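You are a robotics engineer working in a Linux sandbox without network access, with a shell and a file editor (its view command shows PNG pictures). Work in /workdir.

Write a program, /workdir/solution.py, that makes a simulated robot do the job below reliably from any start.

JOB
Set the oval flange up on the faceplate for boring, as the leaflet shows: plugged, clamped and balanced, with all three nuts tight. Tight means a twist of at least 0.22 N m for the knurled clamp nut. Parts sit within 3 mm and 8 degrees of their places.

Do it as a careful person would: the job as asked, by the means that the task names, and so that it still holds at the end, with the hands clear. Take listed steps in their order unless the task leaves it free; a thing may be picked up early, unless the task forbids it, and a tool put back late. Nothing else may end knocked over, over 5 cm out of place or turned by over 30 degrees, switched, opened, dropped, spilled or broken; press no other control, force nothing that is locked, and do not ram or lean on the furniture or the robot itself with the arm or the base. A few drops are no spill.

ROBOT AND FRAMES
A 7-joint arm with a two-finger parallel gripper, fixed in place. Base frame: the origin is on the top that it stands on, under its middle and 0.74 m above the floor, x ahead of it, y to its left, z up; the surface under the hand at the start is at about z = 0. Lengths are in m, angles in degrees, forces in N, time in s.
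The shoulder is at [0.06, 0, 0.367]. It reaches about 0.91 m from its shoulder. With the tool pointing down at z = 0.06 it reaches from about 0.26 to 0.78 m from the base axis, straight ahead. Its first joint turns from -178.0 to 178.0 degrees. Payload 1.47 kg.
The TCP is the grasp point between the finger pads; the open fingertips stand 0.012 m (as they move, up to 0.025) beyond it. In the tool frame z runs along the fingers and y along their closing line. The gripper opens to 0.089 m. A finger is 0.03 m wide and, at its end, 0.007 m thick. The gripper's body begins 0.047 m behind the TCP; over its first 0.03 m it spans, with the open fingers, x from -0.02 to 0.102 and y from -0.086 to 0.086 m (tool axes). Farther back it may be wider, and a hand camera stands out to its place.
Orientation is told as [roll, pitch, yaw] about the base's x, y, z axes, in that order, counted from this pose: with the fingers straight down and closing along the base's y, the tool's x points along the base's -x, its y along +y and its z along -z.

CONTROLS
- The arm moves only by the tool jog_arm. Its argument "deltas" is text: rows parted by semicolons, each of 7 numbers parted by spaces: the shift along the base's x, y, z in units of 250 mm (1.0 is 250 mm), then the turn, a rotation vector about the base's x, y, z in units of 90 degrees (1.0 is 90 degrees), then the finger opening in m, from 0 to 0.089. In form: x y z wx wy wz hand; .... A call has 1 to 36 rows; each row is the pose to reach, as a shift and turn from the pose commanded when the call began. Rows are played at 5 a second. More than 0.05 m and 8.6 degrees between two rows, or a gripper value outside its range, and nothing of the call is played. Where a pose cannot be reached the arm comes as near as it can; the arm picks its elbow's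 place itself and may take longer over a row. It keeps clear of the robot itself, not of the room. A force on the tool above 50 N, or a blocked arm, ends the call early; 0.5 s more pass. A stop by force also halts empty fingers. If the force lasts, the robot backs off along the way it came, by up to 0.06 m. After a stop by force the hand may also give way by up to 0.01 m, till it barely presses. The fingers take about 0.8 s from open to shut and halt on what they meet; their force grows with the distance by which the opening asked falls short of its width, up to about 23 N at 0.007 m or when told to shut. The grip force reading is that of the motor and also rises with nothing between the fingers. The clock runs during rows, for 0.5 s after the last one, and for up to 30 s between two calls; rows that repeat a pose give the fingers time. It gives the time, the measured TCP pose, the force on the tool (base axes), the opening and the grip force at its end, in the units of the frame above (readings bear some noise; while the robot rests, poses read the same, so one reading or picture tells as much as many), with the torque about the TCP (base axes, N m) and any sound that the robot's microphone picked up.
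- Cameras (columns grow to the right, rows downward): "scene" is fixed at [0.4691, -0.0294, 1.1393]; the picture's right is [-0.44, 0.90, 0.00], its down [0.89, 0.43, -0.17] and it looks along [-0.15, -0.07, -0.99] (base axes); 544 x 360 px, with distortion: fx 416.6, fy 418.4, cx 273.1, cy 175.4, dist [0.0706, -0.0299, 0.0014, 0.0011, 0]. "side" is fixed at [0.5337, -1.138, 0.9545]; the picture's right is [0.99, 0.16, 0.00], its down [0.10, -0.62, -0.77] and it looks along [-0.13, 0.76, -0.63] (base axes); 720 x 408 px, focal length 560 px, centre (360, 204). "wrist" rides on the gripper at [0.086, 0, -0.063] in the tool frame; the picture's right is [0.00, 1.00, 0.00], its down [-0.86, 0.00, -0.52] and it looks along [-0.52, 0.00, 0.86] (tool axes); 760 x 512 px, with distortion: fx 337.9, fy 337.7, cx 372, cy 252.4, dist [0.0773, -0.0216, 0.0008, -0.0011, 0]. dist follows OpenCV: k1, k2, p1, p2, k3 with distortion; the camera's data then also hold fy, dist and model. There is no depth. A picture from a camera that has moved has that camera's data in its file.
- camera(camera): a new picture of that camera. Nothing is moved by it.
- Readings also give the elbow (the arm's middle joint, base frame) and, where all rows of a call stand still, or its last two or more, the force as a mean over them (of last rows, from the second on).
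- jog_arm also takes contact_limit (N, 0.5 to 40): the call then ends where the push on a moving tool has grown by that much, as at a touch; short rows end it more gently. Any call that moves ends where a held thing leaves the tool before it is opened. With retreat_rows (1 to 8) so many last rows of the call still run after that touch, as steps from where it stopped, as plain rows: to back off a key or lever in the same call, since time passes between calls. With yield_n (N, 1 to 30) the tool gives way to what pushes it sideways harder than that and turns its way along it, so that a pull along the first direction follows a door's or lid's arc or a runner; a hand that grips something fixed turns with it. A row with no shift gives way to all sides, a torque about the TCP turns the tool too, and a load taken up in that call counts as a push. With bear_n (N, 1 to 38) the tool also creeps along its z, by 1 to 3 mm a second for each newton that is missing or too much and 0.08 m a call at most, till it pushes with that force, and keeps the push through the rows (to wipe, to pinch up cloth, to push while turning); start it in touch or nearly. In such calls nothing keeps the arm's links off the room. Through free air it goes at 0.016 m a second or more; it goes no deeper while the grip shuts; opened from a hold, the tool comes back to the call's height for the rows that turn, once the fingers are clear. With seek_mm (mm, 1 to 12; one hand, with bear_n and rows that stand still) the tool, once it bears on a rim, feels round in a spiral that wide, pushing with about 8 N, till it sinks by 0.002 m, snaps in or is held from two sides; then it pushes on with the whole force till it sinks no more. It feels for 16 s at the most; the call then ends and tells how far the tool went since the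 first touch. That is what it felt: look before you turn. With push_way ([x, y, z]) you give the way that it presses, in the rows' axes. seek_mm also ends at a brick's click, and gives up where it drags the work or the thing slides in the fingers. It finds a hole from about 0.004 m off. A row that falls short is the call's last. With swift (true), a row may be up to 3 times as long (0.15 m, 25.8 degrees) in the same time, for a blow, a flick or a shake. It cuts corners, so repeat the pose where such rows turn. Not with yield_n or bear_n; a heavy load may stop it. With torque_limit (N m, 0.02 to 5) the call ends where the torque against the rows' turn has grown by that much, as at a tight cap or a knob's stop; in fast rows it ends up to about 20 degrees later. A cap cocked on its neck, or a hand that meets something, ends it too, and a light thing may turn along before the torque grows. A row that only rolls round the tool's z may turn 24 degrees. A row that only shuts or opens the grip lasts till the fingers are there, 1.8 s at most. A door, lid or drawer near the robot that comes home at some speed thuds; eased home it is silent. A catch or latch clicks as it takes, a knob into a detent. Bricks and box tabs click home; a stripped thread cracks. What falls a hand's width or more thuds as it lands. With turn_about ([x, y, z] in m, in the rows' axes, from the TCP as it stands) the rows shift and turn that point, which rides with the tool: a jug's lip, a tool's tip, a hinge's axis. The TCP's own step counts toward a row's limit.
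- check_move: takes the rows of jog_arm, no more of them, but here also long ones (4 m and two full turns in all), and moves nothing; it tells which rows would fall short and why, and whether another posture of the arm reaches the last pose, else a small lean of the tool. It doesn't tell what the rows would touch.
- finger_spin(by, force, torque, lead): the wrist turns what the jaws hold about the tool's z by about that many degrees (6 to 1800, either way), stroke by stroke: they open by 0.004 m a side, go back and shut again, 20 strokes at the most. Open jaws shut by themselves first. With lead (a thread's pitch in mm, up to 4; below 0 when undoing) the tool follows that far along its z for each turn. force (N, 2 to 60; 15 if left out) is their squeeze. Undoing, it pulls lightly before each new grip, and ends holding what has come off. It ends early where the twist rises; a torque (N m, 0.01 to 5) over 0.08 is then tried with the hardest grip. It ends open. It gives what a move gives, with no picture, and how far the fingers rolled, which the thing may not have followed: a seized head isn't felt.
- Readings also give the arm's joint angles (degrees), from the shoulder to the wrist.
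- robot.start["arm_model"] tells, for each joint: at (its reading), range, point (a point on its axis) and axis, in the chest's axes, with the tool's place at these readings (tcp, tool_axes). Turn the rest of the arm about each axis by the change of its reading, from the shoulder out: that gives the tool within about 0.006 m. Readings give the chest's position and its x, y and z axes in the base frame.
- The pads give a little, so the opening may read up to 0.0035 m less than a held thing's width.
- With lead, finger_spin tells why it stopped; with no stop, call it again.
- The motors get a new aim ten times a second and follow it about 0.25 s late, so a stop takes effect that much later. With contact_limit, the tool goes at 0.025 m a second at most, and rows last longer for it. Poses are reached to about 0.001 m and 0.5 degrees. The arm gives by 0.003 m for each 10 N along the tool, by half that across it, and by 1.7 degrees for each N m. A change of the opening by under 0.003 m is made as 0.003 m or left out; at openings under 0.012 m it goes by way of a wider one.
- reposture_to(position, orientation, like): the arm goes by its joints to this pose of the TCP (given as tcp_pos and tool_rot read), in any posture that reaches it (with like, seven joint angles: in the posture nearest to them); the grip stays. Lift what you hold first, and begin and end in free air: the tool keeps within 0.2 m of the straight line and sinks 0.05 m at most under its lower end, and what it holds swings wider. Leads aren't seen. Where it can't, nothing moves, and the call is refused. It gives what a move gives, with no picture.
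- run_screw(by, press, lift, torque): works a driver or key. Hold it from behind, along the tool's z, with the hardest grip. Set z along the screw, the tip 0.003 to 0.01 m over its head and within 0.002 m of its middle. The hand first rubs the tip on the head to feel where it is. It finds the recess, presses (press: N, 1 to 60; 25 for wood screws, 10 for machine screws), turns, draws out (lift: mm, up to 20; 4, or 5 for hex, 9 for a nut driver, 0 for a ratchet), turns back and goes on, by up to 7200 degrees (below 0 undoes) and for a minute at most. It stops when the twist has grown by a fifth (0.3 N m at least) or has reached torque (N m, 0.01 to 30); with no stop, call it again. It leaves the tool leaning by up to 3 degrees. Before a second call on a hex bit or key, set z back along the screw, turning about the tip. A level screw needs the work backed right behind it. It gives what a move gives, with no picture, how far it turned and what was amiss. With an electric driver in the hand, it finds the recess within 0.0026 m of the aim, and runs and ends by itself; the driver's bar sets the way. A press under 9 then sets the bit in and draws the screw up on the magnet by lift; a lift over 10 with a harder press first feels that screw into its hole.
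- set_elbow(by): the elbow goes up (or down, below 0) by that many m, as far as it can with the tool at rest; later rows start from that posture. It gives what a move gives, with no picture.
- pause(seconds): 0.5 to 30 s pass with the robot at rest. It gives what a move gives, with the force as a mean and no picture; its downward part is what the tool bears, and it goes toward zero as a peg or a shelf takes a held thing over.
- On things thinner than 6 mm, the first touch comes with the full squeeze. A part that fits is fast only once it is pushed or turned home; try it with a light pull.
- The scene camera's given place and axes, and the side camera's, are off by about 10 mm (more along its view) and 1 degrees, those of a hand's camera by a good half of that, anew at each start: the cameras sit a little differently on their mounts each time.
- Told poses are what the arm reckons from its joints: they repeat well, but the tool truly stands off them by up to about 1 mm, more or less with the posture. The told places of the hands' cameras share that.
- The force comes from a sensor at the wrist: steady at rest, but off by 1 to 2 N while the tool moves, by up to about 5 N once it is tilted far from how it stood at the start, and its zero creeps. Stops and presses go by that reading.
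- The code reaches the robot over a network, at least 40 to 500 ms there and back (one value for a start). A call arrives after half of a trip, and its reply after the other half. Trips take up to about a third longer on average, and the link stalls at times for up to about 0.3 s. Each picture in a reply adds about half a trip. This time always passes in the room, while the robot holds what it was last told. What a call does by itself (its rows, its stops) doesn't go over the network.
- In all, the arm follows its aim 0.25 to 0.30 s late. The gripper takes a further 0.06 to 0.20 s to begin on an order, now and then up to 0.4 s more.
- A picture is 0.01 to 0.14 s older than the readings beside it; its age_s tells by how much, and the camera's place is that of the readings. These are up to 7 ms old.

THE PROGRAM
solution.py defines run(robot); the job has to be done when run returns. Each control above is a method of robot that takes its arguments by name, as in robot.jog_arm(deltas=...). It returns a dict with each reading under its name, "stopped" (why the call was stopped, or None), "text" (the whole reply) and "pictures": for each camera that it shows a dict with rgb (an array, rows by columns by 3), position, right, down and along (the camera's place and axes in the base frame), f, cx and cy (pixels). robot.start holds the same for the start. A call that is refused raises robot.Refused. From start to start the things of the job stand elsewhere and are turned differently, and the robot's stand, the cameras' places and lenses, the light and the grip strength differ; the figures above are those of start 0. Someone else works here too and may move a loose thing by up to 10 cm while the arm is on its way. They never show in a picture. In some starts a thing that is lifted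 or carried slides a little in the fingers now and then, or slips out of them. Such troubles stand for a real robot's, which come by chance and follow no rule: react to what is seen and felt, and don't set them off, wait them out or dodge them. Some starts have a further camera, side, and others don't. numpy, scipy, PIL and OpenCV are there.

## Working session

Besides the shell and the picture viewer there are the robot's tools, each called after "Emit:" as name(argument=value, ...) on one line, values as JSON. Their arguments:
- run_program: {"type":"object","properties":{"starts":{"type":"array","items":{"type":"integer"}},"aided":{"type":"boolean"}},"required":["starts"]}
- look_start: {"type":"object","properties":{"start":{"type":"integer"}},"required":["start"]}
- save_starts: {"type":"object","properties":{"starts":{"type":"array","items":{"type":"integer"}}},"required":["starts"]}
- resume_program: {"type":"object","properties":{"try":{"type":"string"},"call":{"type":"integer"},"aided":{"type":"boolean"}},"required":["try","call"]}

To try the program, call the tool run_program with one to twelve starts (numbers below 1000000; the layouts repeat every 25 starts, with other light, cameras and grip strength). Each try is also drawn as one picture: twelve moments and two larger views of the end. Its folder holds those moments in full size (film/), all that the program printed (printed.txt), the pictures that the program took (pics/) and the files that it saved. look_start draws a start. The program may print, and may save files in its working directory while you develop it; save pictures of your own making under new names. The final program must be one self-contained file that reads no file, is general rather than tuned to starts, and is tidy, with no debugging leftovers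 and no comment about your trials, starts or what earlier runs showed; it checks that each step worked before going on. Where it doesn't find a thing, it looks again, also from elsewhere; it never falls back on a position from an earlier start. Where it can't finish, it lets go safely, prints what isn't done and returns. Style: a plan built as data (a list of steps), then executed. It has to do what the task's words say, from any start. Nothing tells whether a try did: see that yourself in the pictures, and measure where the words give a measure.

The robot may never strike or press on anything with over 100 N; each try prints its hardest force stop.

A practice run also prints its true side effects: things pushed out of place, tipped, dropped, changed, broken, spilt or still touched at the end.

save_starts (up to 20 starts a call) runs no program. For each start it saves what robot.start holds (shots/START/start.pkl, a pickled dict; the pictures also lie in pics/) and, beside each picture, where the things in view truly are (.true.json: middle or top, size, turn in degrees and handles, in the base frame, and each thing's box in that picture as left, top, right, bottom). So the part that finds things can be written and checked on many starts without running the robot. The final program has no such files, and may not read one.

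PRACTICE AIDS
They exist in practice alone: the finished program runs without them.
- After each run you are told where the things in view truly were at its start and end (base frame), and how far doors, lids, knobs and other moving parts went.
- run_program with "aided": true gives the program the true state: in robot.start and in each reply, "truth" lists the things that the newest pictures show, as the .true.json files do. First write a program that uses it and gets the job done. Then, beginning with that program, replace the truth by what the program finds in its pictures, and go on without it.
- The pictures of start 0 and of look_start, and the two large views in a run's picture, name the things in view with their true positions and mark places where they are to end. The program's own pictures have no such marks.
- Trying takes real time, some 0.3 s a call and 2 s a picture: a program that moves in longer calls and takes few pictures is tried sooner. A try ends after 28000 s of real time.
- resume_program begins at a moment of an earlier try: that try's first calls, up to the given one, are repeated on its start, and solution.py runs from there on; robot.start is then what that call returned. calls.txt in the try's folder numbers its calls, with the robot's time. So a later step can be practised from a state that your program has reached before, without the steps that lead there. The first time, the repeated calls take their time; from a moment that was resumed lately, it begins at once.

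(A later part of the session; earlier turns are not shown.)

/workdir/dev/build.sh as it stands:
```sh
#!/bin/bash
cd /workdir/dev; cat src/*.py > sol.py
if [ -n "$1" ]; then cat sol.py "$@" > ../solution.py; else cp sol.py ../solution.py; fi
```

```bash
cd /workdir/dev; cat src/f_job.py
```

```text
# Survey poses as (turn from the faceplate about the shoulder, reach, pitch); views of the faceplate as
# (twist, distance, pitch); and places around the faceplate to look at when a part is still missing.
SURVEY = ((75, 0.36, 5), (42, 0.5, 25), (5, 0.54, 25), (-32, 0.54, 25), (-35, 0.36, 0), (22, 0.36, 0))
GAZES = ((180, 0.27, 22), (60, 0.25, 0), (180, 0.2, -8), (300, 0.25, 0))
NOOKS = ((-0.42, 0.26), (-0.24, 0.26), (-0.38, 0.02), (-0.22, -0.16), (-0.08, 0.13), (0.04, -0.19), (0.28, -0.14),
         (0.16, 0.08), (0.34, 0.22))
HIGH = 0.34
TRIES = 16

# Twists in N m: what counts as tight, what leaves a margin over that, and what the fingers try for.
TIGHT, AMPLE, TWIST = 0.22, 0.29, 0.35
LEAD = 1.5


class Job:
    """Carries out the steps of the plan."""

    def __init__(self, robot):
        self.robot = robot
        self.arm = Arm(robot)
        self.bench = None
        self.held = self.grasped = None
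        self.shunned, self.strokes = [], []
        self.twists = {}

    # -------------------------------------------------------- moving and looking

    def sweep(self, goal):
        """Goes round the shoulder to a pose high above the bench."""
        ends = [(azimuth(aim.at), apart(aim.at, SHOULDER), aim.at[2], aim.yaw, aim.pitch)
                for aim in (self.arm.aim, goal)]
        way = np.linspace(*ends, int(abs(ends[1][0] - ends[0][0]) / 10) + 2)[1:]
        self.arm.follow([overhead(turn, reach, z, yaw, pitch) for turn, reach, z, yaw, pitch in way], 0.0)

    def travel(self, goal, opening=None, beyond=()):
        """Goes to a pose by a clear way, if the arm can follow that and the poses beyond; tells whether it went."""
        for _ in range(2):
            way = self.bench.room().route(self.arm.aim, goal, max(opening or 0, self.arm.width), self.held)
            if way and not self.arm.falls_short(way + list(beyond)):
                self.go(way, opening)
                return True
            if way is None or not self.arm.contorted:
                break
            self.straighten()
        return False

    def go(self, way, opening=None, **options):
        arrived = self.arm.follow(way, opening, **options)
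        self.mind_hold()
        if not arrived:
            raise Trouble('the arm stopped on its way')

    def mind_hold(self):
        if self.held and not self.arm.holds(self.held.shape):
            name, self.held = self.held.shape.name, None
            raise Trouble(f'the {name} has left the fingers', lost=self.arm.aim.at)

    def look(self):
        view = self.arm.look()
        view.screens += self.bench.fixed
        return view

    def look_at(self, place, sides):
        """Views of a place from that many sides."""
        views = []
        for aim in self.bench.room().vantages(place, sides):
            with suppress(Trouble):
                if self.travel(aim, 0.0):
                    views.append(self.look())
        return views

    def back_off(self):
        """Draws the hand out of whatever it is among."""
        aim = self.arm.aim
        if aim.at[2] < 0.17:
            self.arm.follow([aim.shifted(UP * 0.05) if self.held else aim.backed(0.06)], contact_limit=15)

    def straighten(self):
        """Gives the arm its plain posture, high above the bench."""
        for pitch in (0, 40):
            aim, turn = self.arm.aim, azimuth(self.bench.plate[:3, 3])
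            goal = overhead(turn, 0.42, HIGH, turn + 180, pitch)
            self.arm.follow(self.bench.room().route(aim, goal, self.arm.width, self.held) or [aim.backed(0.08)])
            if self.arm.aim.at[2] > HIGH - 0.05 and self.arm.straighten(goal):
                break
        self.mind_hold()

    # -------------------------------------------------------- surveying

    def spot_faceplate(self):
        """The faceplate's rough pose, from the first pictures or else from further ones."""
        best = (0, None)
        for picture in self.robot.start['pictures'].values():
            if best[0] < 0.7:
                best = max(best, spot_faceplate(View(picture)), key=lambda spot: spot[0])
        for turn in (-15, -55, 25):
            if best[0] < 0.7:
                self.sweep(overhead(turn, 0.4, HIGH, turn + 180, 10))
                views = (self.arm.look(), View(self.robot.camera(camera='scene')['pictures']['scene']))
                best = max(best, *map(spot_faceplate, views), key=lambda spot: spot[0])
        if best[0] < 0.55:
            raise GiveUp('the faceplate is nowhere to be seen')
        return best[1]

    def survey(self):
        """Calibrates the hand camera on the faceplate, and charts the bench."""
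        arm = self.arm
        arm.follow([Aim(np.r_[arm.aim.at[:2], max(HIGH, arm.aim.at[2])], arm.aim.yaw)], 0.0)
        arm.straighten(Aim(arm.aim.at, azimuth(arm.aim.at) + 180))
        rough, views, calibration = self.spot_faceplate(), [], None
        for skew in (0, 12, -12):
            way = azimuth(rough[:3, 3]) + skew
            aims = [overhead(way + turn, reach, HIGH, way + turn + 180, pitch) for turn, reach, pitch in SURVEY]
            for aim in aims + [gaze(rough[:3, 3], distance, way + twist, pitch) for twist, distance, pitch in GAZES]:
                self.sweep(aim)
                views.append(arm.look())
            calibration = calibrate(views, rough)
            if calibration:
                break
            self.sweep(aims[-1])
        else:
            raise GiveUp('the marks on the faceplate cannot be made out')
        arm.trim, plate = calibration
        ring = apply(plate, at_height(circle(0.07), MM))
        for view in views:
            view.T = view.told @ arm.trim
        greys = [view.sample(view.chroma, view.project(ring))[view.sees(ring)] for view in views]
        arm.neutral = np.median(np.vstack(greys), 0)
        for view in views:
            view.neutral = arm.neutral
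        self.bench = Bench(plate, views)
        self.comb(2)

    def comb(self, sides):
        """Looks into all corners of the bench, as long as a part is lacking."""
        nooks = apply(self.bench.plate, at_height(np.array(NOOKS), -FACE_HEIGHT))
        for nook in sorted(nooks, key=azimuth, reverse=True):
            if self.bench.lacking():
                self.search(nook, sides)

    def search(self, place, sides=3):
        views = self.look_at(place * (1, 1, 0), sides)
        if views:
            self.bench.update(Search(views, place, 0.2))

    # -------------------------------------------------------- taking a part

    def choose(self, step):
        """The best grasp of a part for this step; if none suits its seat, one from which it can be put down better."""
        bench, best, limit = self.bench, None, np.inf
        for extra, part, stance in handlings(bench.stock(step.shape)):
            if limit < extra + 2:
                break
            seat = bench.seat(step) if stance is None else bench.spare_seat(part, stance)
            grasp = plan_grasp(bench.room(part), part, seat, min(limit - extra, 36), self.shunned)
            if grasp:
                best, limit = grasp, grasp.cost + extra - 2
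        return best

    def approach(self, step):
        """Brings the open hand over a part for this step, by a way that the arm can follow."""
        for _ in range(12):
            grasp = self.choose(step)
            if grasp is None:
                break
            self.shunned.append(grasp.aim)
            if self.travel(grasp.aim.backed(APPROACH), grasp.opening, [grasp.hover, grasp.aim] + grasp.way_out):
                self.go([grasp.hover])
                return grasp
        self.shunned = []
        part = self.bench.stock(step.shape)[0]
        self.push(part)
        raise Trouble(f'the {step.shape.name} cannot be gripped as it lies', lost=part.middle)

    def push(self, part):
        """Shifts a part that cannot be gripped with the shut fingers, so that it comes to rest in another way."""
        arm = self.arm
        for _ in range(4):
            stroke = plan_stroke(self.bench.room(part), part, self.strokes)
            if stroke is None:
                return
            start, end = stroke
            self.strokes.append(start)
            if self.travel(start.backed(APPROACH), 0.0, stroke):
                way = [start.backed(0.03)] + [start.backed(back) for back in np.linspace(0.008, 0, 5)]
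                touched = not arm.follow(way, contact_limit=2.5)
                pressed = arm.aim.shifted(-1.2 * MM * UP * touched)
                if np.linalg.norm(arm.aim.at - start.at) < 6 * MM:
                    arm.follow([pressed, pressed.shifted(end.at - start.at)], contact_limit=16)
                return

    def recognise(self, thing):
        """The thing as a close view shows it; None if it is not there.

        If it was missed here before and then found again, the hand's shadow is taken to hide it.
        """
        view = self.look()
        view.screens += [other for other in self.bench.loose if other is not thing]
        if thing.standing and not (thing.shape.two_faced or thing.shape.period):
            seen = either_way_up(thing, view)
        else:
            seen = settle(slide(thing, view, 0.005), [view])
        return seen if seen.score > LIKELY else thing if self.bench.doubts(thing) else None

    def miss(self, part, message):
        """Notes that the hand has come for a part in vain, and stirs the part if that is not the first time."""
        self.bench.missed.append(part)
        if self.bench.doubts(part) > 1:
            self.back_off()
            self.push(part)
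        return Trouble(message, lost=part.middle)

    def fetch(self, step):
        arm, bench, shape = self.arm, self.bench, step.shape
        grasp = self.approach(step)
        part, seen = grasp.thing, self.recognise(grasp.thing)
        bench.loose.remove(part)
        if seen is None:
            self.shunned.pop()
            raise self.miss(part, f'the {shape.name} is not where it was')
        if seen.upright != part.upright or apart(seen.middle, part.middle) > 4 * MM:
            bench.loose.append(seen)
            self.shunned.pop()
            raise Trouble(f'the {shape.name} does not lie as it seemed to')
        axis = 0 if seen.standing or shape.period else 2
        turn = wrap(heading(seen.T[:3, axis]) - heading(part.T[:3, axis])) * bool(shape.period or axis)
        move = pose(seen.middle * (1, 1, 0), turn) @ pose(part.middle * (-1, -1, 0))
        aim, *way = (Aim.of(move @ aim.T, aim.yaw) for aim in [grasp.aim] + grasp.way_out)
        arm.follow([aim.backed(0.035), aim], contact_limit=5)
        if np.linalg.norm(arm.aim.at - aim.at) < 2.5 * MM:
            arm.grip(0.0)
        if not arm.holds(shape) or arm.opening > 0:
            arm.grip(grasp.opening)
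            raise self.miss(seen, f'the fingers missed the {shape.name}')
        self.held = self.grasped = in_hand(Thing(shape, move @ part.T), arm.aim)
        self.shunned, self.strokes = [], []
        if bench.seat(step).threads(seen):
            if step not in self.twists:
                return
            self.unscrew(step)
        self.go(way, step=0.02)

    # -------------------------------------------------------- putting it in place

    def measure_hold(self, view):
        """Sees how the part sits in the fingers: as it was grasped, slid down, tilted, or pushed any way.

        One view tells little of distance and tilt, so a simpler account stands unless another is clearly better.
        """
        aim, thing = self.arm.aim, carried(self.grasped, self.arm.aim)
        level = pose(thing.band_middle, aim.yaw)
        ahead, aside = level[:3, :2].T
        tilted = [Thing(thing.shape, level @ pose(pitch=tilt) @ inverse(level) @ thing.T) for tilt in range(-40, 41, 8)]
        best = refine(thing, [view], (0.7, 0.8, 1.5, 0.3, 1, 1.5), level)
        accounts = (([thing], UP, 0.006, 0.2, 1, 0.02, 0), ([thing], UP, 0.014, 0.2, 1, 0.1, 0),
                    (tilted, UP, 0.006, 0.3, 3, 0.13, 0.7), (tilted, ahead, 0.006, 1, 3, 0.13, 0.7))
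        for guesses, axis, reach, shift, tilt, doubt, least in accounts:
            guesses = best_first(slide(guess, view, reach, np.array([axis, aside * MM / reach])) for guess in guesses)
            fits = [refine(guess, [view], (shift, 0.8, 1.5, 0.3, tilt, 1.5), level) for guess in guesses[:3]]
            other = max(fits, key=score_of)
            best = other if other.score > max(best.score + doubt, least) else best
        if best.score > 0.35:
            self.held = in_hand(best, aim)

    def line_up(self, seat):
        """Brings the held part over the seat.

        Gives the tool's pose with the part seated and how far above that it lets go; None if the hold does not suit.
        """
        arm, room, shunned, looks = self.arm, self.bench.room(), [], 0
        for _ in range(8):
            _, aim, drop = placing(room, seat, self.held, arm.aim.yaw, shunned)
            if aim is None:
                break
            if not self.travel(aim.shifted(seat.hover), beyond=[aim, aim.backed(0.06)]):
                shunned.append(aim)
                continue
            view, looks = self.look(), looks + 1
            if looks < 4:
                self.measure_hold(view)
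            better = min(seat.poses(self.held), key=aim.turn_from, default=None)
            if better and better.turn_from(aim) < 3 and np.linalg.norm(better.at - aim.at) < 3 * MM:
                view.screens.append(carried(self.held, arm.aim))
                plate, count = locate_faceplate(view, self.bench.plate)
                shift = apply(plate @ inverse(self.bench.plate), seat.thing.middle) - seat.thing.middle
                trusted = count > 70 and np.linalg.norm(shift) < 2.5 * MM and not seat.on_bench
                return better.shifted(shift * (1, 1, 0) * trusted), drop
        return None

    def lower(self, aim, drop, force):
        """Lowers the held part until it is down or pushes with that force; tells how far above its seat it is."""
        arm = self.arm
        above = aim.shifted(UP * (arm.aim.at[2] - aim.at[2]))
        arm.follow([above, aim.shifted(UP * (drop or -2 * MM))], contact_limit=force)
        self.mind_hold()
        return arm.aim.at[2] - aim.at[2]

    def feel_in(self, aim):
        """Feels for the hole with a light push, and eases off; tells how far above its seat the part is."""
        arm = self.arm
        arm.jog([arm.aim] * 4, bear_n=5, seek_mm=3, push_way=[0, 0, -1])
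        arm.jog([arm.aim] * 4, yield_n=2)
        self.mind_hold()
        return arm.aim.at[2] - aim.at[2]

    def let_go(self):
        shape, self.held = self.held.shape, None
        self.arm.grip(shape.width + RELEASE)
        self.arm.follow([self.arm.aim.backed(0.06)], contact_limit=15)

    def put_down(self):
        """Puts the held part on a free spot of the bench, upright if the hold allows, and sees how it rests."""
        for stance in (UPRIGHT, LYING, TOPPLING, UPTURNED):
            seat = self.bench.spare_seat(carried(self.held, self.arm.aim), stance)
            spot, lined_up = seat.thing.middle * (1, 1, 0), self.line_up(seat)
            if lined_up:
                break
        else:
            lined_up = Aim(spot, azimuth(spot) + 180), 0
            if not self.travel(lined_up[0].shifted(UP * 0.1)):
                raise Trouble('the part cannot be put down')
        self.lower(*lined_up, 4)
        self.let_go()
        self.search(spot)

    def is_over(self, seat):
        """Whether the held part is still seen level and in line with its seat."""
        self.measure_hold(self.look())
        thing = carried(self.held, self.arm.aim)
        return thing.standing and apart(thing.middle, seat.thing.middle) < 3.5 * MM

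    def insert(self, seat):
        """Puts the held part on its seat, or a nut on the tip of its stud; tells whether the hold suited that."""
        lined_up = self.line_up(seat)
        if lined_up is None:
            return False
        (aim, drop), shape = lined_up, seat.thing.shape
        entered = seat.slides - 0.5 * MM if shape is NUT else max(seat.slides - 5 * MM, 3 * MM)
        left = self.lower(aim, drop, 6)
        if left > (entered if shape is NUT else drop + 2 * MM):
            left = self.lower(aim, drop, 14)
        if left > entered and seat.slides:
            left = self.feel_in(aim)
        if left > entered or left > drop + 2 * MM and not self.is_over(seat):
            raise Trouble(f'the {shape.name} does not go in')
        return True

    def screw_down(self, step):
        """Turns the nut until it goes no further, and notes the most twist that was felt."""
        arm, twists = self.arm, []
        self.twists.pop(step, None)
        for _ in range(7):
            why = arm.spin(by=1800, lead=LEAD, torque=TWIST)
            if 'nothing' in why:
                return
            twists += [TWIST] if 'rose to the torque' in why else map(float, re.findall(r'at about ([\d.]+) N m', why))
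            if len(twists) > 1 or max(twists, default=0) >= AMPLE:
                break
        self.twists[step] = max(twists, default=0)
        self.nip_up(self.bench.seat(step), min(round((AMPLE - self.twists[step]) / 0.01), 12))

    def nip_up(self, seat, count):
        """Gives a nut on which the fingers slip early that many slow strokes more, each of which gains a little."""
        arm = self.arm
        at = np.r_[arm.aim.at[:2], max(arm.aim.at[2], seat.thing.middle[2] + 0.02)]
        stroke = [Aim(at, azimuth(at) + twist) for twist in np.linspace(207, 153, 36)]
        for _ in range(count):
            arm.follow(stroke[:1], NUT.width + 0.01, contact_limit=10)
            arm.grip(0.0)
            arm.jog(stroke)
            arm.grip(NUT.width + 0.01)

    def unscrew(self, step):
        """Takes off a nut that would go no further although it is not down."""
        del self.twists[step]
        for _ in range(6):
            self.arm.spin(by=-1800, lead=-LEAD, torque=TWIST)
            if self.arm.holds(NUT):
                return self.arm.grip(0.0)
        self.let_go()
        raise Trouble('the nut does not come off', lost=self.arm.aim.at)

    def fit(self, step):
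        """Puts the held part in its place; tells whether it has been let go there."""
        seat = self.bench.seat(step)
        if not seat.threads(carried(self.held, self.arm.aim)) and not self.insert(seat):
            self.put_down()
            return False
        if step.shape is NUT:
            self.screw_down(step)
        self.let_go()
        return True

    def check(self, step):
        """Enters the step as done if its part is seen on the seat, a nut turned home; else looks for the part."""
        thing = self.bench.seat(step).thing

        def sits(seen, least):
            off = np.linalg.norm(seen.landmarks - thing.landmarks, axis=1).max()
            return seen.score > least and off < 2.5 * MM and (step.shape is not NUT or step in self.twists)

        views = [self.look()]
        seen = inspect(thing, views)
        if not sits(seen, SURE):
            views = self.look_at(thing.middle, 3) or views
            seen = inspect(thing, views)
        if sits(seen, LIKELY):
            self.bench.fitted[step] = thing
        elif seen.score > SURE:
            self.bench.keep([other for other in self.bench.loose if not other.ousts(seen)] + [seen])
        else:
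            self.bench.update(Search(views, thing.middle, 0.2))
        return step in self.bench.fitted

    # -------------------------------------------------------- steps

    def recover(self, step, trouble):
        """Gets clear after a trouble, and looks for the part if it is lost."""
        self.back_off()
        self.mind_hold()
        if trouble.lost is None:
            self.straighten()
        elif apart(trouble.lost, self.bench.seat(step).thing.middle) < 0.04:
            self.check(step)
        else:
            self.search(trouble.lost)
        for turn in range(0, 360, 90):
            if trouble.lost is not None and step.shape in self.bench.lacking(SURE):
                self.search(trouble.lost + 0.16 * towards(azimuth(trouble.lost) + turn), 2)

    def find(self, shape):
        """Makes sure that a loose part of that kind is known, after a closer look at those that are in doubt."""
        for thing in self.bench.loose[:]:
            if thing.shape is shape and thing.score < SURE and thing in self.bench.loose:
                self.search(thing.middle)
        for sides in (2, 3, 0):
            if any(thing.shape is shape for thing in self.bench.loose):
                return
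            self.comb(sides)
        raise GiveUp(f'a {shape.name} is nowhere to be seen')

    def do(self, step):
        """Fetches the step's part, fits it and checks it, and tries again where that fails."""
        trouble = None
        for _ in range(TRIES):
            try:
                if trouble:
                    self.recover(step, trouble)
                    trouble = None
                if self.held is None and step not in self.bench.fitted:
                    self.find(step.shape)
                    self.fetch(step)
                if self.held and self.fit(step) and not self.check(step):
                    raise Trouble(f'the {step.shape.name} does not sit right', lost=self.bench.seat(step).thing.middle)
            except Trouble as new:
                print(f'{step.what}: {new}')
                trouble = new
            if step in self.bench.fitted:
                return
        raise GiveUp(f'the {step.what} cannot be fitted')

    def finish(self):
        """Puts down whatever is in the hand, and takes the hand clear."""
        if self.held:
            with suppress(Trouble):
                self.back_off()
                self.put_down()
        if self.held:
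            self.arm.follow([self.arm.aim.shifted(-UP * self.arm.aim.at[2])], contact_limit=4)
            self.let_go()
        aim = self.arm.aim
        self.arm.follow([Aim(np.r_[aim.at[:2], max(aim.at[2], 0.25)], aim.yaw, aim.pitch)])


def run(robot):
    job = Job(robot)
    try:
        job.survey()
        for step in PLAN:
            job.do(step)
    except (GiveUp, robot.Refused) as reason:
        print(f'Stopped: {reason}')
    job.finish()
    undone = [step.what for step in PLAN if not job.bench or step not in job.bench.fitted]
    undone += [f'the tightness of the {step.what}' for step in PLAN if job.twists.get(step, TIGHT) < TIGHT]
    print('Not done: ' + ', '.join(undone) if undone else 'The flange is set up, and all three nuts are tight.')
```

```bash
cd /workdir/dev; cat src/d_arm.py; cat dbg.py wrap.py; diff <(cat src/*.py) sol_031.py && echo same
```

```text
# ---------------------------------------------------------------- the arm

class Trouble(Exception):
    """A step did not go as it should and may be tried again; `lost` is where its part was last known."""

    def __init__(self, message, lost=None):
        super().__init__(message)
        self.lost = lost


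class GiveUp(Exception):
    """The job cannot be finished."""


class Arm:
    """Moves the tool and takes pictures; keeps track of the commanded pose and opening."""

    def __init__(self, robot):
        self.robot = robot
        self.reading = robot.start
        self.opening = min(robot.start['grip_width'], WIDEST)
        self.trim, self.neutral = np.eye(4), np.zeros(2)
        self.mounts = []
        self.take_bearings(self.measured)

    @property
    def width(self):
        return self.reading['grip_width']

    @property
    def measured(self):
        T = pose(self.reading['tcp_pos'])
        T[:3, :3] = Rotation.from_euler('xyz', self.reading['tool_rot'], degrees=True).as_matrix()
        return T @ FLIP

    @property
    def contorted(self):
        """Whether the elbow or the wrist has swung far out of the arm's plane."""
        joints = self.reading['joint angles']
        return abs(joints[2]) > 30 or abs(joints[4]) > 80

    def holds(self, shape):
        return -4 * MM < self.width - shape.width < 2.5 * MM

    def take_bearings(self, T):
        """Counts further moves from this pose, with the yaw wound as the wrist's joints are."""
        joints = self.reading['joint angles']
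        near = 180 + azimuth(T[:3, 3]) - joints[6] - joints[4] * np.cos(np.radians(joints[5]))
        self.T, self.aim = T, Aim.of(T, near)

    def rows(self, aims, opening):
        """The poses as the text of a call; the turns run on past a half turn."""
        rows, last = [], np.zeros(3)
        for aim in aims:
            turn = Rotation.from_matrix(aim.T[:3, :3] @ self.T[:3, :3].T).as_rotvec(degrees=True)
            if np.linalg.norm(turn - last) > 180:
                turn *= 1 - 360 / np.linalg.norm(turn)
            rows.append(' '.join(f'{value:.5f}' for value in (*(aim.at - self.T[:3, 3]) / 0.25, *turn / 90, opening)))
            last = turn
        return ';'.join(rows)

    def jog(self, aims, opening=None, **options):
        """Plays one call of rows; tells whether it ran to its end."""
        self.opening = self.opening if opening is None else float(np.clip(opening, 0, WIDEST))
        self.reading = self.robot.jog_arm(deltas=self.rows(aims, self.opening), **options)
        missed = np.linalg.norm(self.measured[:3, 3] - aims[-1].at) > 5 * MM
        if self.reading['stopped'] or missed or {'bear_n', 'yield_n'} & set(options):
            self.take_bearings(self.measured)
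            return False
        self.T, self.aim = aims[-1].T, aims[-1]
        return True

    def follow(self, waypoints, opening=None, step=0.045, **options):
        """Goes through the waypoints; tells whether nothing stopped the arm."""
        aims = spaced([self.aim] + list(waypoints), step, 8.0) + [waypoints[-1]]
        while aims:
            count = 1
            while count < min(len(aims), 36) and aims[count].turn_from(self.aim) < 130:
                count += 1
            if not self.jog(aims[:count], opening, **options):
                return False
            aims = aims[count:]
        return True

    def grip(self, opening):
        self.jog([self.aim] * 2, opening)

    def falls_short(self, waypoints):
        """Whether the robot says that it cannot follow these waypoints."""
        aims = waypoints[:-3:len(waypoints) // 30 + 1] + waypoints[-3:]
        try:
            return 'would fall short' in self.robot.check_move(deltas=self.rows(aims, self.opening))['text']
        except self.robot.Refused:
            return True

    def spin(self, **options):
        """Spins what is between the fingers; tells why that stopped, if it did."""
        self.reading = self.robot.finger_spin(**options)
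        self.opening = self.width
        self.take_bearings(self.measured)
        return self.reading['stopped'] or ''

    def straighten(self, aim):
        """Goes by the joints to this pose, elbow up and the wrist wound as the aim is; tells whether it did."""
        like = [azimuth(aim.at), -10, 0, 128, 0, 61 - aim.pitch, 180 - aim.twist]
        try:
            self.reading = self.robot.reposture_to(position=aim.at.tolist(), like=like,
                                                   orientation=[0, aim.pitch, wrap(aim.yaw)])
        except self.robot.Refused:
            return False
        self.take_bearings(self.measured)
        return True

    def look(self):
        """A view from the hand camera. Its told place is steadier than the readings, so moves count from it."""
        view = View(self.robot.camera(camera='wrist')['pictures']['wrist'], self.trim, self.neutral)
        self.mounts.append(inverse(self.measured) @ view.told)
        mount = np.mean(self.mounts, axis=0)
        mount[:3, :3] = Rotation.from_matrix(mount[:3, :3]).as_matrix()
        self.take_bearings(view.told @ inverse(mount))
        view.screens = [Thing(finger_shape(self.width), self.T)]
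        return view




# ---- debug
import pickle, os, time, traceback
_LOG = open('log.txt', 'w')
def _f(x):
    if isinstance(x, (float, np.floating)): return '%.2f' % x if abs(x) > 0.1 else '%.3f' % x
    if isinstance(x, np.ndarray): return '[' + ' '.join('%.1f' % v for v in x.ravel()) + ']'
    return str(x)
def log(*a): print(*map(_f, a), file=_LOG, flush=True)
class Spy:
    def __init__(s, r): s.r = r; s.start = r.start; s.Refused = r.Refused; s.n = 0; s.pic = 0; s.real = {}; s.t0 = time.time()
    def __getattr__(s, name):
        def call(**k):
            t0 = time.time()
            try: out = getattr(s.r, name)(**k)
            except Exception as e: log('  #', s.n, name, 'REFUSED', e); raise
            s.n += 1; s.real[name] = s.real.get(name, 0) + time.time() - t0
            opt = {a: b for a, b in k.items() if a not in ('deltas', 'position', 'orientation', 'like', 'camera')}
            if name == 'camera': s.pic += 1; log('  #', s.n, 'pic', s.pic)
            elif name == 'check_move': log('  #', s.n, name, out['text'][:150])
            else:
                head = ' | '.join(l for l in out['text'].split('\n') if l.split(':')[0] not in ('time_s', 'tcp_pos', 'tool_rot', 'ft_force', 'torque', 'grip_width', 'gripper_force', 'joint angles', 'elbow', 'chest position', 'chest axes'))
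                log('  #', s.n, name[:3], k.get('deltas', '').count(';') + 1, opt or '', 't%.0f' % out['time_s'], np.array(out['tcp_pos']) * 1000, 'F', np.array(out['ft_force']), 'w%.1f' % (out['grip_width'] * 1000), 'q', *['%.0f' % q for q in out['joint angles']], 'Tz%.2f' % out['torque'][2], head)
            return out
        return call
def _d(x):
    if isinstance(x, Aim): return 'Aim(%s y%.0f tw%.0f p%.1f)' % (_f(x.at * 1000), x.yaw, x.twist, x.pitch)
    if isinstance(x, Thing): return '%s(%s z%s y%.0f s%.2f)' % (x.shape.name.split()[-1], _f(x.middle * 1000), np.round(x.T[:3, 2], 2).tolist(), heading(x.T[:3, 0]), x.score)
    if isinstance(x, Grasp): return 'Grasp(%.1f %s %s o%.0f)' % (x.cost, _d(x.thing), _d(x.aim), x.opening * 1000)
    if isinstance(x, Step): return x.what
    if isinstance(x, Seat): return 'seat' + ('B' if x.on_bench else '')
    if isinstance(x, (float, np.floating)): return '%.1fmm' % (x * 1000)
    if isinstance(x, np.ndarray): return _f(x * 1000)
    if isinstance(x, (View, list, Search)): return ''
    if isinstance(x, tuple): return ' '.join(map(_d, x))
    if isinstance(x, Shape): return x.name
    return str(x)
def _wrap(cls, name, after=None):
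    f = getattr(cls, name)
    def g(self, *a):
        t0 = time.process_time()
        try: r = f(self, *a)
        except Exception as e:
            log('!', name, *map(_d, a), type(e).__name__, e); raise
        log('>', name, *map(_d, a), '=', _d(r), after(self, *a) if after else '', 'cpu%.0f' % (time.process_time() - t0) if time.process_time() - t0 > 2 else '')
        return r
    setattr(cls, name, g)
for _n in ('choose', 'push', 'recognise', 'line_up', 'lower', 'feel_in', 'put_down', 'screw_down', 'recover', 'do', 'comb', 'search', 'survey'):
    _wrap(Job, _n)
_wrap(Job, 'fetch', lambda s, *a: _d(s.held))
_wrap(Job, 'measure_hold', lambda s, *a: _d(s.held))
_wrap(Job, 'check'); _wrap(Job, 'is_over')
_inspect = inspect
def inspect(thing, views):
    r = _inspect(thing, views); log('> inspect', len(views), 'off', (r.middle - thing.middle) * 1000, 'tilt%.0f' % np.degrees(np.arccos(min(r.T[2, 2], 1))), 's%.2f' % r.score); return r
import fcntl, random
_survey_cal = calibrate
_lock = []
def calibrate(*a):
    if not _lock:
        _lock.append(open('/tmp/heavy%d.lock' % random.SystemRandom().randrange(3), 'w')); fcntl.flock(_lock[0], fcntl.LOCK_EX)
    return _survey_cal(*a)
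_comb = Job.comb
def _comb2(self, sides):
    if _lock and not _lock[0].closed: _lock[0].close()
    return _comb(self, sides)
Job.comb = _comb2
_wrap(Bench, 'update', lambda s, *a: ' '.join('%s%.0f%s' % (t.shape.name.split()[-1][:3], t.score * 100, '' if t.upright else '*') for t in s.loose) + ' lacking ' + str([x.name for x in s.lacking()]))
_run = run
def run(robot):
    spy = Spy(robot)
    try: _run(spy)
    except Exception:
        log(traceback.format_exc()); print('CRASH', traceback.format_exc()[-300:])
    import resource
    log('END real', time.time() - spy.t0, 'cpu', time.process_time(), 'rss', resource.getrusage(0).ru_maxrss // 1000, spy.real)
_ST = []
def _dump(job, tag):
    b = job.bench; pk = lambda t: (t.shape.name, t.T, t.score)
    _ST.append(dict(tag=tag, pic=job.robot.pic, T=job.arm.T, yaw=job.arm.aim.yaw, width=job.arm.width, held=job.held and pk(job.held), trim=job.arm.trim, neutral=job.arm.neutral, plate=b.plate,
        bare=b.bare, furniture=[pk(t) for t in b.furniture], loose=[pk(t) for t in b.loose], fitted=[PLAN.index(s) for s in b.fitted]))
    pickle.dump(_ST, open('states.pkl', 'wb'))
_look = Job.look
def _look2(self):
    v = _look(self); _dump(self, 'look'); return v
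Job.look = _look2
_do = Job.choose
def _guard(self, step):
    if time.time() - self.robot.t0 > 4500 or time.process_time() > 900: raise GiveUp('WATCHDOG')
    return _do(self, step)
Job.choose = _guard
import signal
def _alarm(*a): raise GiveUp('WATCHDOG alarm')
try: signal.signal(signal.SIGALRM, _alarm); signal.alarm(5400)
except Exception as e: log('no alarm', e)
same
```

```bash
cd /workdir/dev; ./build.sh dbg.py wrap.py
```

```text
(no output)
```

Emit:
run_program(starts=[502,503,504,505,506,507,508,509])

```text
start 502: the program ran to its end; ended at 1100 s after 344 calls; force stops 0; side effects: none; picture: runs/032_start502/film.png
truly, at the start (base frame, m): oval flange middle [0.496, -0.004, 0.014], turned -56.0 degrees; locating bush middle [0.16, 0.012, 0.019], turned -35.0 degrees; rest button middle [0.478, 0.277, 0.011], turned 26.0 degrees; red locating plug middle [0.353, 0.097, 0.021], turned 57.0 degrees; heel post middle [0.248, -0.18, 0.021], turned -64.0 degrees; blue strap clamp middle [0.416, 0.211, 0.005], turned -22.0 degrees; locating bush middle [0.329, -0.212, 0.011], turned 133.0 degrees; rest button middle [0.322, -0.3, 0.011], turned 52.0 degrees; red locating plug middle [0.423, 0.129, 0.021], turned 134.0 degrees; heel post middle [0.264, 0.283, 0.021], turned 1.0 degrees; blue strap clamp middle [0.391, 0.313, 0.005], turned 172.0 degrees; large balance weight middle [0.494, -0.434, 0.007], turned 151.0 degrees; small balance weight middle [0.709, -0.255, 0.007], turned 166.0 degrees; thick clamp washer middle [0.552, -0.378, 0.023], turned -37.0 degrees; thick clamp washer middle [0.59, -0.407, 0.023], turned -37.0 degrees; thick clamp washer middle [0.629, -0.437, 0.023], turned -37.0 degrees
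truly, at the end (base frame, m): oval flange middle [0.506, -0.187, 0.07], turned -45.0 degrees; locating bush middle [0.534, -0.215, 0.045], turned -30.0 degrees; rest button middle [0.518, -0.175, 0.045], turned 159.0 degrees; red locating plug middle [0.534, -0.215, 0.067], turned 6.0 degrees; heel post middle [0.558, -0.135, 0.055], turned -14.0 degrees; blue strap clamp middle [0.469, -0.223, 0.073], turned 135.0 degrees; locating bush middle [0.477, -0.159, 0.045], turned 128.0 degrees; rest button middle [0.494, -0.199, 0.045], turned 132.0 degrees; red locating plug middle [0.477, -0.159, 0.067], turned 115.0 degrees; heel post middle [0.454, -0.239, 0.055], turned -5.0 degrees; blue strap clamp middle [0.542, -0.152, 0.073], turned -45.0 degrees; large balance weight middle [0.426, -0.107, 0.053], turned 146.0 degrees; small balance weight middle [0.427, -0.108, 0.067], turned 171.0 degrees; thick clamp washer middle [0.537, -0.157, 0.081], turned 46.0 degrees; thick clamp washer middle [0.474, -0.218, 0.081], turned 48.0 degrees; thick clamp washer middle [0.426, -0.108, 0.076], turned -39.0 degrees
The flange is set up, and all three nuts are tight.

start 503: the program ran to its end; ended at 1042 s after 331 calls; force stops 0; side effects: none; picture: runs/032_start503/film.png
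truly, at the start (base frame, m): oval flange middle [0.457, 0.092, 0.014], turned 71.0 degrees; locating bush middle [0.392, -0.194, 0.011], turned -121.0 degrees; rest button middle [0.372, 0.174, 0.011], turned 147.0 degrees; red locating plug middle [0.37, -0.093, 0.021], turned -23.0 degrees; heel post middle [0.32, 0.258, 0.021], turned -36.0 degrees; blue strap clamp middle [0.499, 0.255, 0.005], turned -116.0 degrees; locating bush middle [0.413, 0.235, 0.011], turned 153.0 degrees; rest button middle [0.479, -0.331, 0.011], turned 15.0 degrees; red locating plug middle [0.264, 0.284, 0.021], turned 118.0 degrees; heel post middle [0.426, -0.003, 0.021], turned 129.0 degrees; blue strap clamp middle [0.34, 0.345, 0.005], turned 74.0 degrees; large balance weight middle [0.753, -0.242, 0.007], turned 42.0 degrees; small balance weight middle [0.821, -0.309, 0.007], turned 90.0 degrees; thick clamp washer middle [0.603, -0.282, 0.023], turned -71.0 degrees; thick clamp washer middle [0.618, -0.328, 0.023], turned -71.0 degrees; thick clamp washer middle [0.633, -0.373, 0.023], turned -71.0 degrees
truly, at the end (base frame, m): oval flange middle [0.542, -0.151, 0.07], turned 135.0 degrees; locating bush middle [0.513, -0.123, 0.045], turned -116.0 degrees; rest button middle [0.553, -0.139, 0.045], turned 148.0 degrees; red locating plug middle [0.57, -0.18, 0.067], turned -33.0 degrees; heel post middle [0.593, -0.1, 0.055], turned -47.0 degrees; blue strap clamp middle [0.505, -0.187, 0.073], turned 135.0 degrees; locating bush middle [0.569, -0.18, 0.045], turned 154.0 degrees; rest button middle [0.529, -0.164, 0.045], turned 86.0 degrees; red locating plug middle [0.513, -0.123, 0.067], turned 39.0 degrees; heel post middle [0.489, -0.204, 0.055], turned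 178.0 degrees; blue strap clamp middle [0.577, -0.116, 0.073], turned -45.0 degrees; large balance weight middle [0.462, -0.073, 0.053], turned 47.0 degrees; small balance weight middle [0.462, -0.072, 0.067], turned 20.0 degrees; thick clamp washer middle [0.573, -0.121, 0.081], turned 2.0 degrees; thick clamp washer middle [0.51, -0.183, 0.081], turned 3.0 degrees; thick clamp washer middle [0.462, -0.073, 0.076], turned -71.0 degrees
The flange is set up, and all three nuts are tight.

start 504: the program ran to its end; ended at 1305 s after 447 calls; force stops 0; side effects: none; picture: runs/032_start504/film.png
truly, at the start (base frame, m): oval flange middle [0.482, 0.021, 0.014], turned 142.0 degrees; locating bush middle [0.385, 0.35, 0.011], turned 112.0 degrees; rest button middle [0.373, 0.281, 0.011], turned -100.0 degrees; red locating plug middle [0.339, 0.124, 0.021], turned -137.0 degrees; heel post middle [0.276, -0.002, 0.021], turned 19.0 degrees; locating bush middle [0.312, 0.198, 0.011], turned 10.0 degrees; rest button middle [0.432, -0.274, 0.011], turned -4.0 degrees; red locating plug middle [0.422, 0.126, 0.021], turned 80.0 degrees; heel post middle [0.357, 0.231, 0.021], turned -135.0 degrees; blue strap clamp middle [0.373, 0.075, 0.005], turned 58.0 degrees; large balance weight middle [0.687, -0.184, 0.007], turned 67.0 degrees; small balance weight middle [0.387, -0.435, 0.007], turned 172.0 degrees; thick clamp washer middle [0.535, -0.22, 0.023], turned -18.0 degrees; thick clamp washer middle [0.58, -0.235, 0.023], turned -18.0 degrees; thick clamp washer middle [0.626, -0.25, 0.023], turned -18.0 degrees; knurled clamp nut middle [0.732, -0.345, 0.009], turned -124.0 degrees
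truly, at the end (base frame, m): oval flange middle [0.435, -0.116, 0.07], turned 135.0 degrees; locating bush middle [0.463, -0.145, 0.045], turned 54.0 degrees; rest button middle [0.423, -0.128, 0.045], turned -170.0 degrees; red locating plug middle [0.463, -0.144, 0.067], turned 173.0 degrees; heel post middle [0.383, -0.168, 0.055], turned 63.0 degrees; blue strap clamp middle [0.399, -0.152, 0.073], turned 135.0 degrees; locating bush middle [0.407, -0.088, 0.045], turned 0.0 degrees; rest button middle [0.447, -0.105, 0.045], turned 65.0 degrees; red locating plug middle [0.407, -0.088, 0.067], turned 50.0 degrees; heel post middle [0.487, -0.064, 0.055], turned -141.0 degrees; blue strap clamp middle [0.471, -0.081, 0.073], turned -46.0 degrees; large balance weight middle [0.356, -0.037, 0.053], turned 72.0 degrees; small balance weight middle [0.355, -0.037, 0.067], turned 177.0 degrees; thick clamp washer middle [0.356, -0.038, 0.076], turned -14.0 degrees; thick clamp washer middle [0.404, -0.148, 0.081], turned 47.0 degrees; thick clamp washer middle [0.467, -0.085, 0.081], turned 46.0 degrees
outer bush: the locating bush has left the fingers
first strap: the strap clamp is not where it was
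The flange is set up, and all three nuts are tight.

start 505: the program ran to its end; ended at 1783 s after 420 calls; force stops 0; side effects: none; picture: runs/032_start505/film.png
truly, at the start (base frame, m): oval flange middle [0.32, -0.119, 0.014], turned -101.0 degrees; locating bush middle [0.099, -0.172, 0.011], turned 25.0 degrees; rest button middle [0.096, -0.309, 0.011], turned 96.0 degrees; red locating plug middle [0.531, 0.007, 0.021], turned 37.0 degrees; heel post middle [0.243, -0.142, 0.021], turned -12.0 degrees; blue strap clamp middle [0.377, 0.034, 0.005], turned -81.0 degrees; locating bush middle [0.513, 0.059, 0.011], turned -70.0 degrees; rest button middle [0.498, -0.036, 0.011], turned 175.0 degrees; red locating plug middle [0.338, -0.221, 0.021], turned 152.0 degrees; heel post middle [0.075, -0.355, 0.021], turned -155.0 degrees; blue strap clamp middle [0.381, 0.177, 0.005], turned -147.0 degrees; large balance weight middle [0.254, -0.681, 0.007], turned 71.0 degrees; small balance weight middle [0.339, -0.406, 0.007], turned -160.0 degrees; thick clamp washer middle [0.164, -0.509, 0.023], turned -83.0 degrees; thick clamp washer middle [0.17, -0.557, 0.023], turned -83.0 degrees; thick clamp washer middle [0.176, -0.604, 0.023], turned -83.0 degrees
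truly, at the end (base frame, m): oval flange middle [0.226, -0.341, 0.07], turned -90.0 degrees; locating bush middle [0.225, -0.38, 0.045], turned 30.0 degrees; rest button middle [0.242, -0.34, 0.045], turned 101.0 degrees; red locating plug middle [0.226, -0.3, 0.067], turned -37.0 degrees; heel post middle [0.151, -0.34, 0.055], turned -57.0 degrees; blue strap clamp middle [0.277, -0.34, 0.073], turned -91.0 degrees; locating bush middle [0.225, -0.3, 0.045], turned -84.0 degrees; red locating plug middle [0.226, -0.38, 0.067], turned 68.0 degrees; heel post middle [0.299, -0.34, 0.055], turned -82.0 degrees; blue strap clamp middle [0.175, -0.34, 0.073], turned 89.0 degrees; large balance weight middle [0.224, -0.228, 0.053], turned 67.0 degrees; small balance weight middle [0.224, -0.228, 0.067], turned -160.0 degrees; thick clamp washer middle [0.225, -0.227, 0.076], turned -81.0 degrees; thick clamp washer middle [0.182, -0.34, 0.081], turned -5.0 degrees; thick clamp washer middle [0.269, -0.341, 0.08], turned -11.0 degrees; knurled clamp nut middle [0.225, -0.228, 0.088], turned 127.0 degrees
flange: the oval flange is not where it was
second strap: the strap clamp has left the fingers
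large weight: the large balance weight has left the fingers
The flange is set up, and all three nuts are tight.

start 506: the program ran to its end; ended at 1367 s after 354 calls; force stops 0; side effects: none; picture: runs/032_start506/film.png
truly, at the start (base frame, m): oval flange middle [0.381, 0.142, 0.014], turned -45.0 degrees; locating bush middle [0.177, -0.139, 0.011], turned -107.0 degrees; rest button middle [0.336, 0.034, 0.011], turned 165.0 degrees; red locating plug middle [0.296, 0.23, 0.021], turned 72.0 degrees; heel post middle [0.288, 0.006, 0.021], turned 30.0 degrees; blue strap clamp middle [0.265, 0.292, 0.005], turned -116.0 degrees; locating bush middle [0.254, -0.07, 0.011], turned 29.0 degrees; rest button middle [0.238, 0.194, 0.011], turned -129.0 degrees; red locating plug middle [0.272, 0.134, 0.021], turned -146.0 degrees; heel post middle [0.525, -0.132, 0.021], turned -125.0 degrees; blue strap clamp middle [0.405, 0.281, 0.005], turned 78.0 degrees; large balance weight middle [0.798, -0.132, 0.007], turned -82.0 degrees; small balance weight middle [0.68, -0.217, 0.007], turned 138.0 degrees; thick clamp washer middle [0.57, -0.224, 0.023], turned -44.0 degrees; thick clamp washer middle [0.605, -0.257, 0.023], turned -44.0 degrees; thick clamp washer middle [0.639, -0.291, 0.023], turned -44.0 degrees
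truly, at the end (base frame, m): oval flange middle [0.435, -0.116, 0.07], turned -45.0 degrees; locating bush middle [0.463, -0.145, 0.045], turned -100.0 degrees; rest button middle [0.447, -0.104, 0.045], turned -136.0 degrees; red locating plug middle [0.463, -0.145, 0.067], turned 3.0 degrees; heel post middle [0.383, -0.169, 0.055], turned -34.0 degrees; blue strap clamp middle [0.399, -0.152, 0.073], turned 135.0 degrees; locating bush middle [0.407, -0.088, 0.045], turned 35.0 degrees; rest button middle [0.423, -0.128, 0.045], turned -134.0 degrees; red locating plug middle [0.407, -0.088, 0.067], turned -142.0 degrees; heel post middle [0.488, -0.064, 0.055], turned -89.0 degrees; blue strap clamp middle [0.472, -0.08, 0.073], turned -45.0 degrees; large balance weight middle [0.356, -0.037, 0.053], turned -32.0 degrees; small balance weight middle [0.356, -0.038, 0.067], turned 142.0 degrees; thick clamp washer middle [0.356, -0.038, 0.076], turned -40.0 degrees; thick clamp washer middle [0.467, -0.086, 0.081], turned 28.0 degrees; thick clamp washer middle [0.404, -0.148, 0.081], turned 30.0 degrees
The flange is set up, and all three nuts are tight.

start 507: the program ran to its end; ended at 1424 s after 758 calls; force stops 0; side effects: none; picture: runs/032_start507/film.png
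truly, at the start (base frame, m): oval flange middle [0.441, 0.113, 0.014], turned -47.0 degrees; locating bush middle [0.338, -0.061, 0.011], turned -66.0 degrees; rest button middle [0.347, -0.113, 0.011], turned -51.0 degrees; red locating plug middle [0.43, 0.273, 0.021], turned 101.0 degrees; heel post middle [0.358, 0.219, 0.021], turned -160.0 degrees; blue strap clamp middle [0.303, 0.257, 0.005], turned -120.0 degrees; locating bush middle [0.428, 0.044, 0.011], turned 148.0 degrees; rest button middle [0.564, 0.015, 0.011], turned 44.0 degrees; red locating plug middle [0.352, 0.146, 0.021], turned 32.0 degrees; heel post middle [0.34, 0.308, 0.01], turned 150.0 degrees; blue strap clamp middle [0.412, 0.368, 0.005], turned 107.0 degrees; large balance weight middle [0.445, -0.286, 0.007], turned 153.0 degrees; small balance weight middle [0.674, -0.404, 0.007], turned 49.0 degrees; thick clamp washer middle [0.701, -0.167, 0.023], turned -79.0 degrees; thick clamp washer middle [0.71, -0.214, 0.023], turned -79.0 degrees; thick clamp washer middle [0.72, -0.261, 0.023], turned -79.0 degrees
truly, at the end (base frame, m): oval flange middle [0.506, -0.116, 0.07], turned -45.0 degrees; locating bush middle [0.534, -0.145, 0.045], turned -71.0 degrees; rest button middle [0.518, -0.104, 0.045], turned -22.0 degrees; red locating plug middle [0.534, -0.145, 0.067], turned 28.0 degrees; heel post middle [0.558, -0.064, 0.055], turned -154.0 degrees; blue strap clamp middle [0.542, -0.08, 0.073], turned -45.0 degrees; locating bush middle [0.478, -0.088, 0.045], turned 152.0 degrees; rest button middle [0.494, -0.128, 0.045], turned 43.0 degrees; red locating plug middle [0.478, -0.088, 0.067], turned -28.0 degrees; heel post middle [0.453, -0.169, 0.055], turned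 116.0 degrees; blue strap clamp middle [0.47, -0.152, 0.073], turned 135.0 degrees; large balance weight middle [0.427, -0.037, 0.053], turned 148.0 degrees; small balance weight middle [0.427, -0.037, 0.067], turned 19.0 degrees; thick clamp washer middle [0.475, -0.148, 0.081], turned -23.0 degrees; thick clamp washer middle [0.537, -0.085, 0.081], turned -13.0 degrees; thick clamp washer middle [0.72, -0.261, 0.023], turned -79.0 degrees
centre bush: the locating bush is not where it was
second heel post: the heel post is not where it was
second heel post: the fingers missed the heel post
weight washer: the clamp washer cannot be gripped as it lies
weight washer: the clamp washer cannot be gripped as it lies
weight washer: the clamp washer cannot be gripped as it lies
weight washer: the clamp washer cannot be gripped as it lies
weight washer: the clamp washer cannot be gripped as it lies
weight washer: the clamp washer cannot be gripped as it lies
weight washer: the clamp washer cannot be gripped as it lies
weight washer: the clamp washer cannot be gripped as it lies
weight washer: the clamp washer cannot be gripped as it lies
weight washer: the clamp washer cannot be gripped as it lies
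weight washer: the clamp washer cannot be gripped as it lies
weight washer: the clamp washer cannot be gripped as it lies
weight washer: the clamp washer cannot be gripped as it lies
weight washer: the clamp washer cannot be gripped as it lies
weight washer: the clamp washer cannot be gripped as it lies
weight washer: the clamp washer cannot be gripped as it lies
Stopped: the weight washer cannot be fitted
Not done: weight washer, first clamp nut, second clamp nut, weight nut

start 508: the program ran to its end; ended at 1092 s after 364 calls; force stops 0; side effects: none; picture: runs/032_start508/film.png
truly, at the start (base frame, m): oval flange middle [0.263, 0.394, 0.014], turned 19.0 degrees; locating bush middle [0.139, 0.444, 0.011], turned -118.0 degrees; rest button middle [0.165, 0.385, 0.011], turned -29.0 degrees; red locating plug middle [-0.041, 0.446, 0.021], turned 178.0 degrees; heel post middle [0.335, 0.158, 0.021], turned 68.0 degrees; blue strap clamp middle [0.041, 0.406, 0.005], turned 19.0 degrees; locating bush middle [0.105, 0.35, 0.011], turned -174.0 degrees; rest button middle [0.282, 0.146, 0.011], turned -13.0 degrees; red locating plug middle [0.116, 0.5, 0.021], turned 32.0 degrees; heel post middle [0.388, 0.396, 0.021], turned 86.0 degrees; blue strap clamp middle [-0.128, 0.273, 0.005], turned 44.0 degrees; large balance weight middle [0.532, 0.115, 0.007], turned 67.0 degrees; small balance weight middle [0.62, 0.114, 0.007], turned 113.0 degrees; thick clamp washer middle [0.507, 0.361, 0.023], turned -5.0 degrees; thick clamp washer middle [0.555, 0.357, 0.023], turned -5.0 degrees; thick clamp washer middle [0.602, 0.352, 0.023], turned -5.0 degrees
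truly, at the end (base frame, m): oval flange middle [0.44, 0.276, 0.07], turned 0.0 degrees; locating bush middle [0.4, 0.275, 0.045], turned -123.0 degrees; rest button middle [0.44, 0.258, 0.045], turned -24.0 degrees; red locating plug middle [0.48, 0.276, 0.067], turned 108.0 degrees; heel post middle [0.44, 0.201, 0.055], turned 93.0 degrees; blue strap clamp middle [0.44, 0.327, 0.073], turned 0.0 degrees; locating bush middle [0.48, 0.275, 0.045], turned -179.0 degrees; rest button middle [0.44, 0.292, 0.045], turned 32.0 degrees; red locating plug middle [0.4, 0.275, 0.067], turned -33.0 degrees; heel post middle [0.44, 0.349, 0.055], turned 87.0 degrees; blue strap clamp middle [0.441, 0.224, 0.073], turned -180.0 degrees; large balance weight middle [0.328, 0.276, 0.053], turned 70.0 degrees; small balance weight middle [0.329, 0.275, 0.067], turned 118.0 degrees; thick clamp washer middle [0.44, 0.231, 0.081], turned 45.0 degrees; thick clamp washer middle [0.328, 0.275, 0.076], turned 0.0 degrees; thick clamp washer middle [0.44, 0.32, 0.081], turned 54.0 degrees
flange: the oval flange has left the fingers
centre plug: the locating plug has left the fingers
The flange is set up, and all three nuts are tight.

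start 509: the program ran to its end; ended at 1063 s after 332 calls; force stops 0; side effects: none; picture: runs/032_start509/film.png
truly, at the start (base frame, m): oval flange middle [0.396, 0.08, 0.014], turned -52.0 degrees; locating bush middle [0.512, 0.046, 0.011], turned -46.0 degrees; rest button middle [0.384, -0.079, 0.011], turned 5.0 degrees; red locating plug middle [0.208, 0.131, 0.021], turned 36.0 degrees; heel post middle [0.532, -0.009, 0.021], turned -2.0 degrees; blue strap clamp middle [0.347, 0.161, 0.005], turned -43.0 degrees; locating bush middle [0.34, 0.236, 0.011], turned -175.0 degrees; rest button middle [0.372, -0.222, 0.011], turned 6.0 degrees; red locating plug middle [0.299, 0.118, 0.021], turned 147.0 degrees; heel post middle [0.585, -0.037, 0.021], turned 76.0 degrees; blue strap clamp middle [0.479, 0.162, 0.005], turned 93.0 degrees; large balance weight middle [0.616, -0.137, 0.007], turned 39.0 degrees; small balance weight middle [0.772, -0.37, 0.007], turned 156.0 degrees; thick clamp washer middle [0.535, -0.312, 0.023], turned -22.0 degrees; thick clamp washer middle [0.579, -0.33, 0.023], turned -22.0 degrees; thick clamp washer middle [0.624, -0.347, 0.023], turned -22.0 degrees
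truly, at the end (base frame, m): oval flange middle [0.505, -0.186, 0.07], turned -45.0 degrees; locating bush middle [0.478, -0.159, 0.045], turned -51.0 degrees; rest button middle [0.494, -0.199, 0.045], turned -99.0 degrees; red locating plug middle [0.534, -0.215, 0.067], turned 41.0 degrees; heel post middle [0.558, -0.135, 0.055], turned 28.0 degrees; blue strap clamp middle [0.542, -0.151, 0.073], turned -45.0 degrees; locating bush middle [0.534, -0.215, 0.045], turned 175.0 degrees; rest button middle [0.518, -0.175, 0.045], turned 21.0 degrees; red locating plug middle [0.477, -0.158, 0.067], turned 163.0 degrees; heel post middle [0.453, -0.239, 0.055], turned 107.0 degrees; blue strap clamp middle [0.47, -0.223, 0.073], turned 135.0 degrees; large balance weight middle [0.426, -0.108, 0.053], turned 34.0 degrees; small balance weight middle [0.427, -0.108, 0.067], turned 81.0 degrees; thick clamp washer middle [0.475, -0.218, 0.081], turned 52.0 degrees; thick clamp washer middle [0.537, -0.156, 0.081], turned 53.0 degrees; thick clamp washer middle [0.426, -0.109, 0.076], turned -22.0 degrees
The flange is set up, and all three nuts are tight.
```

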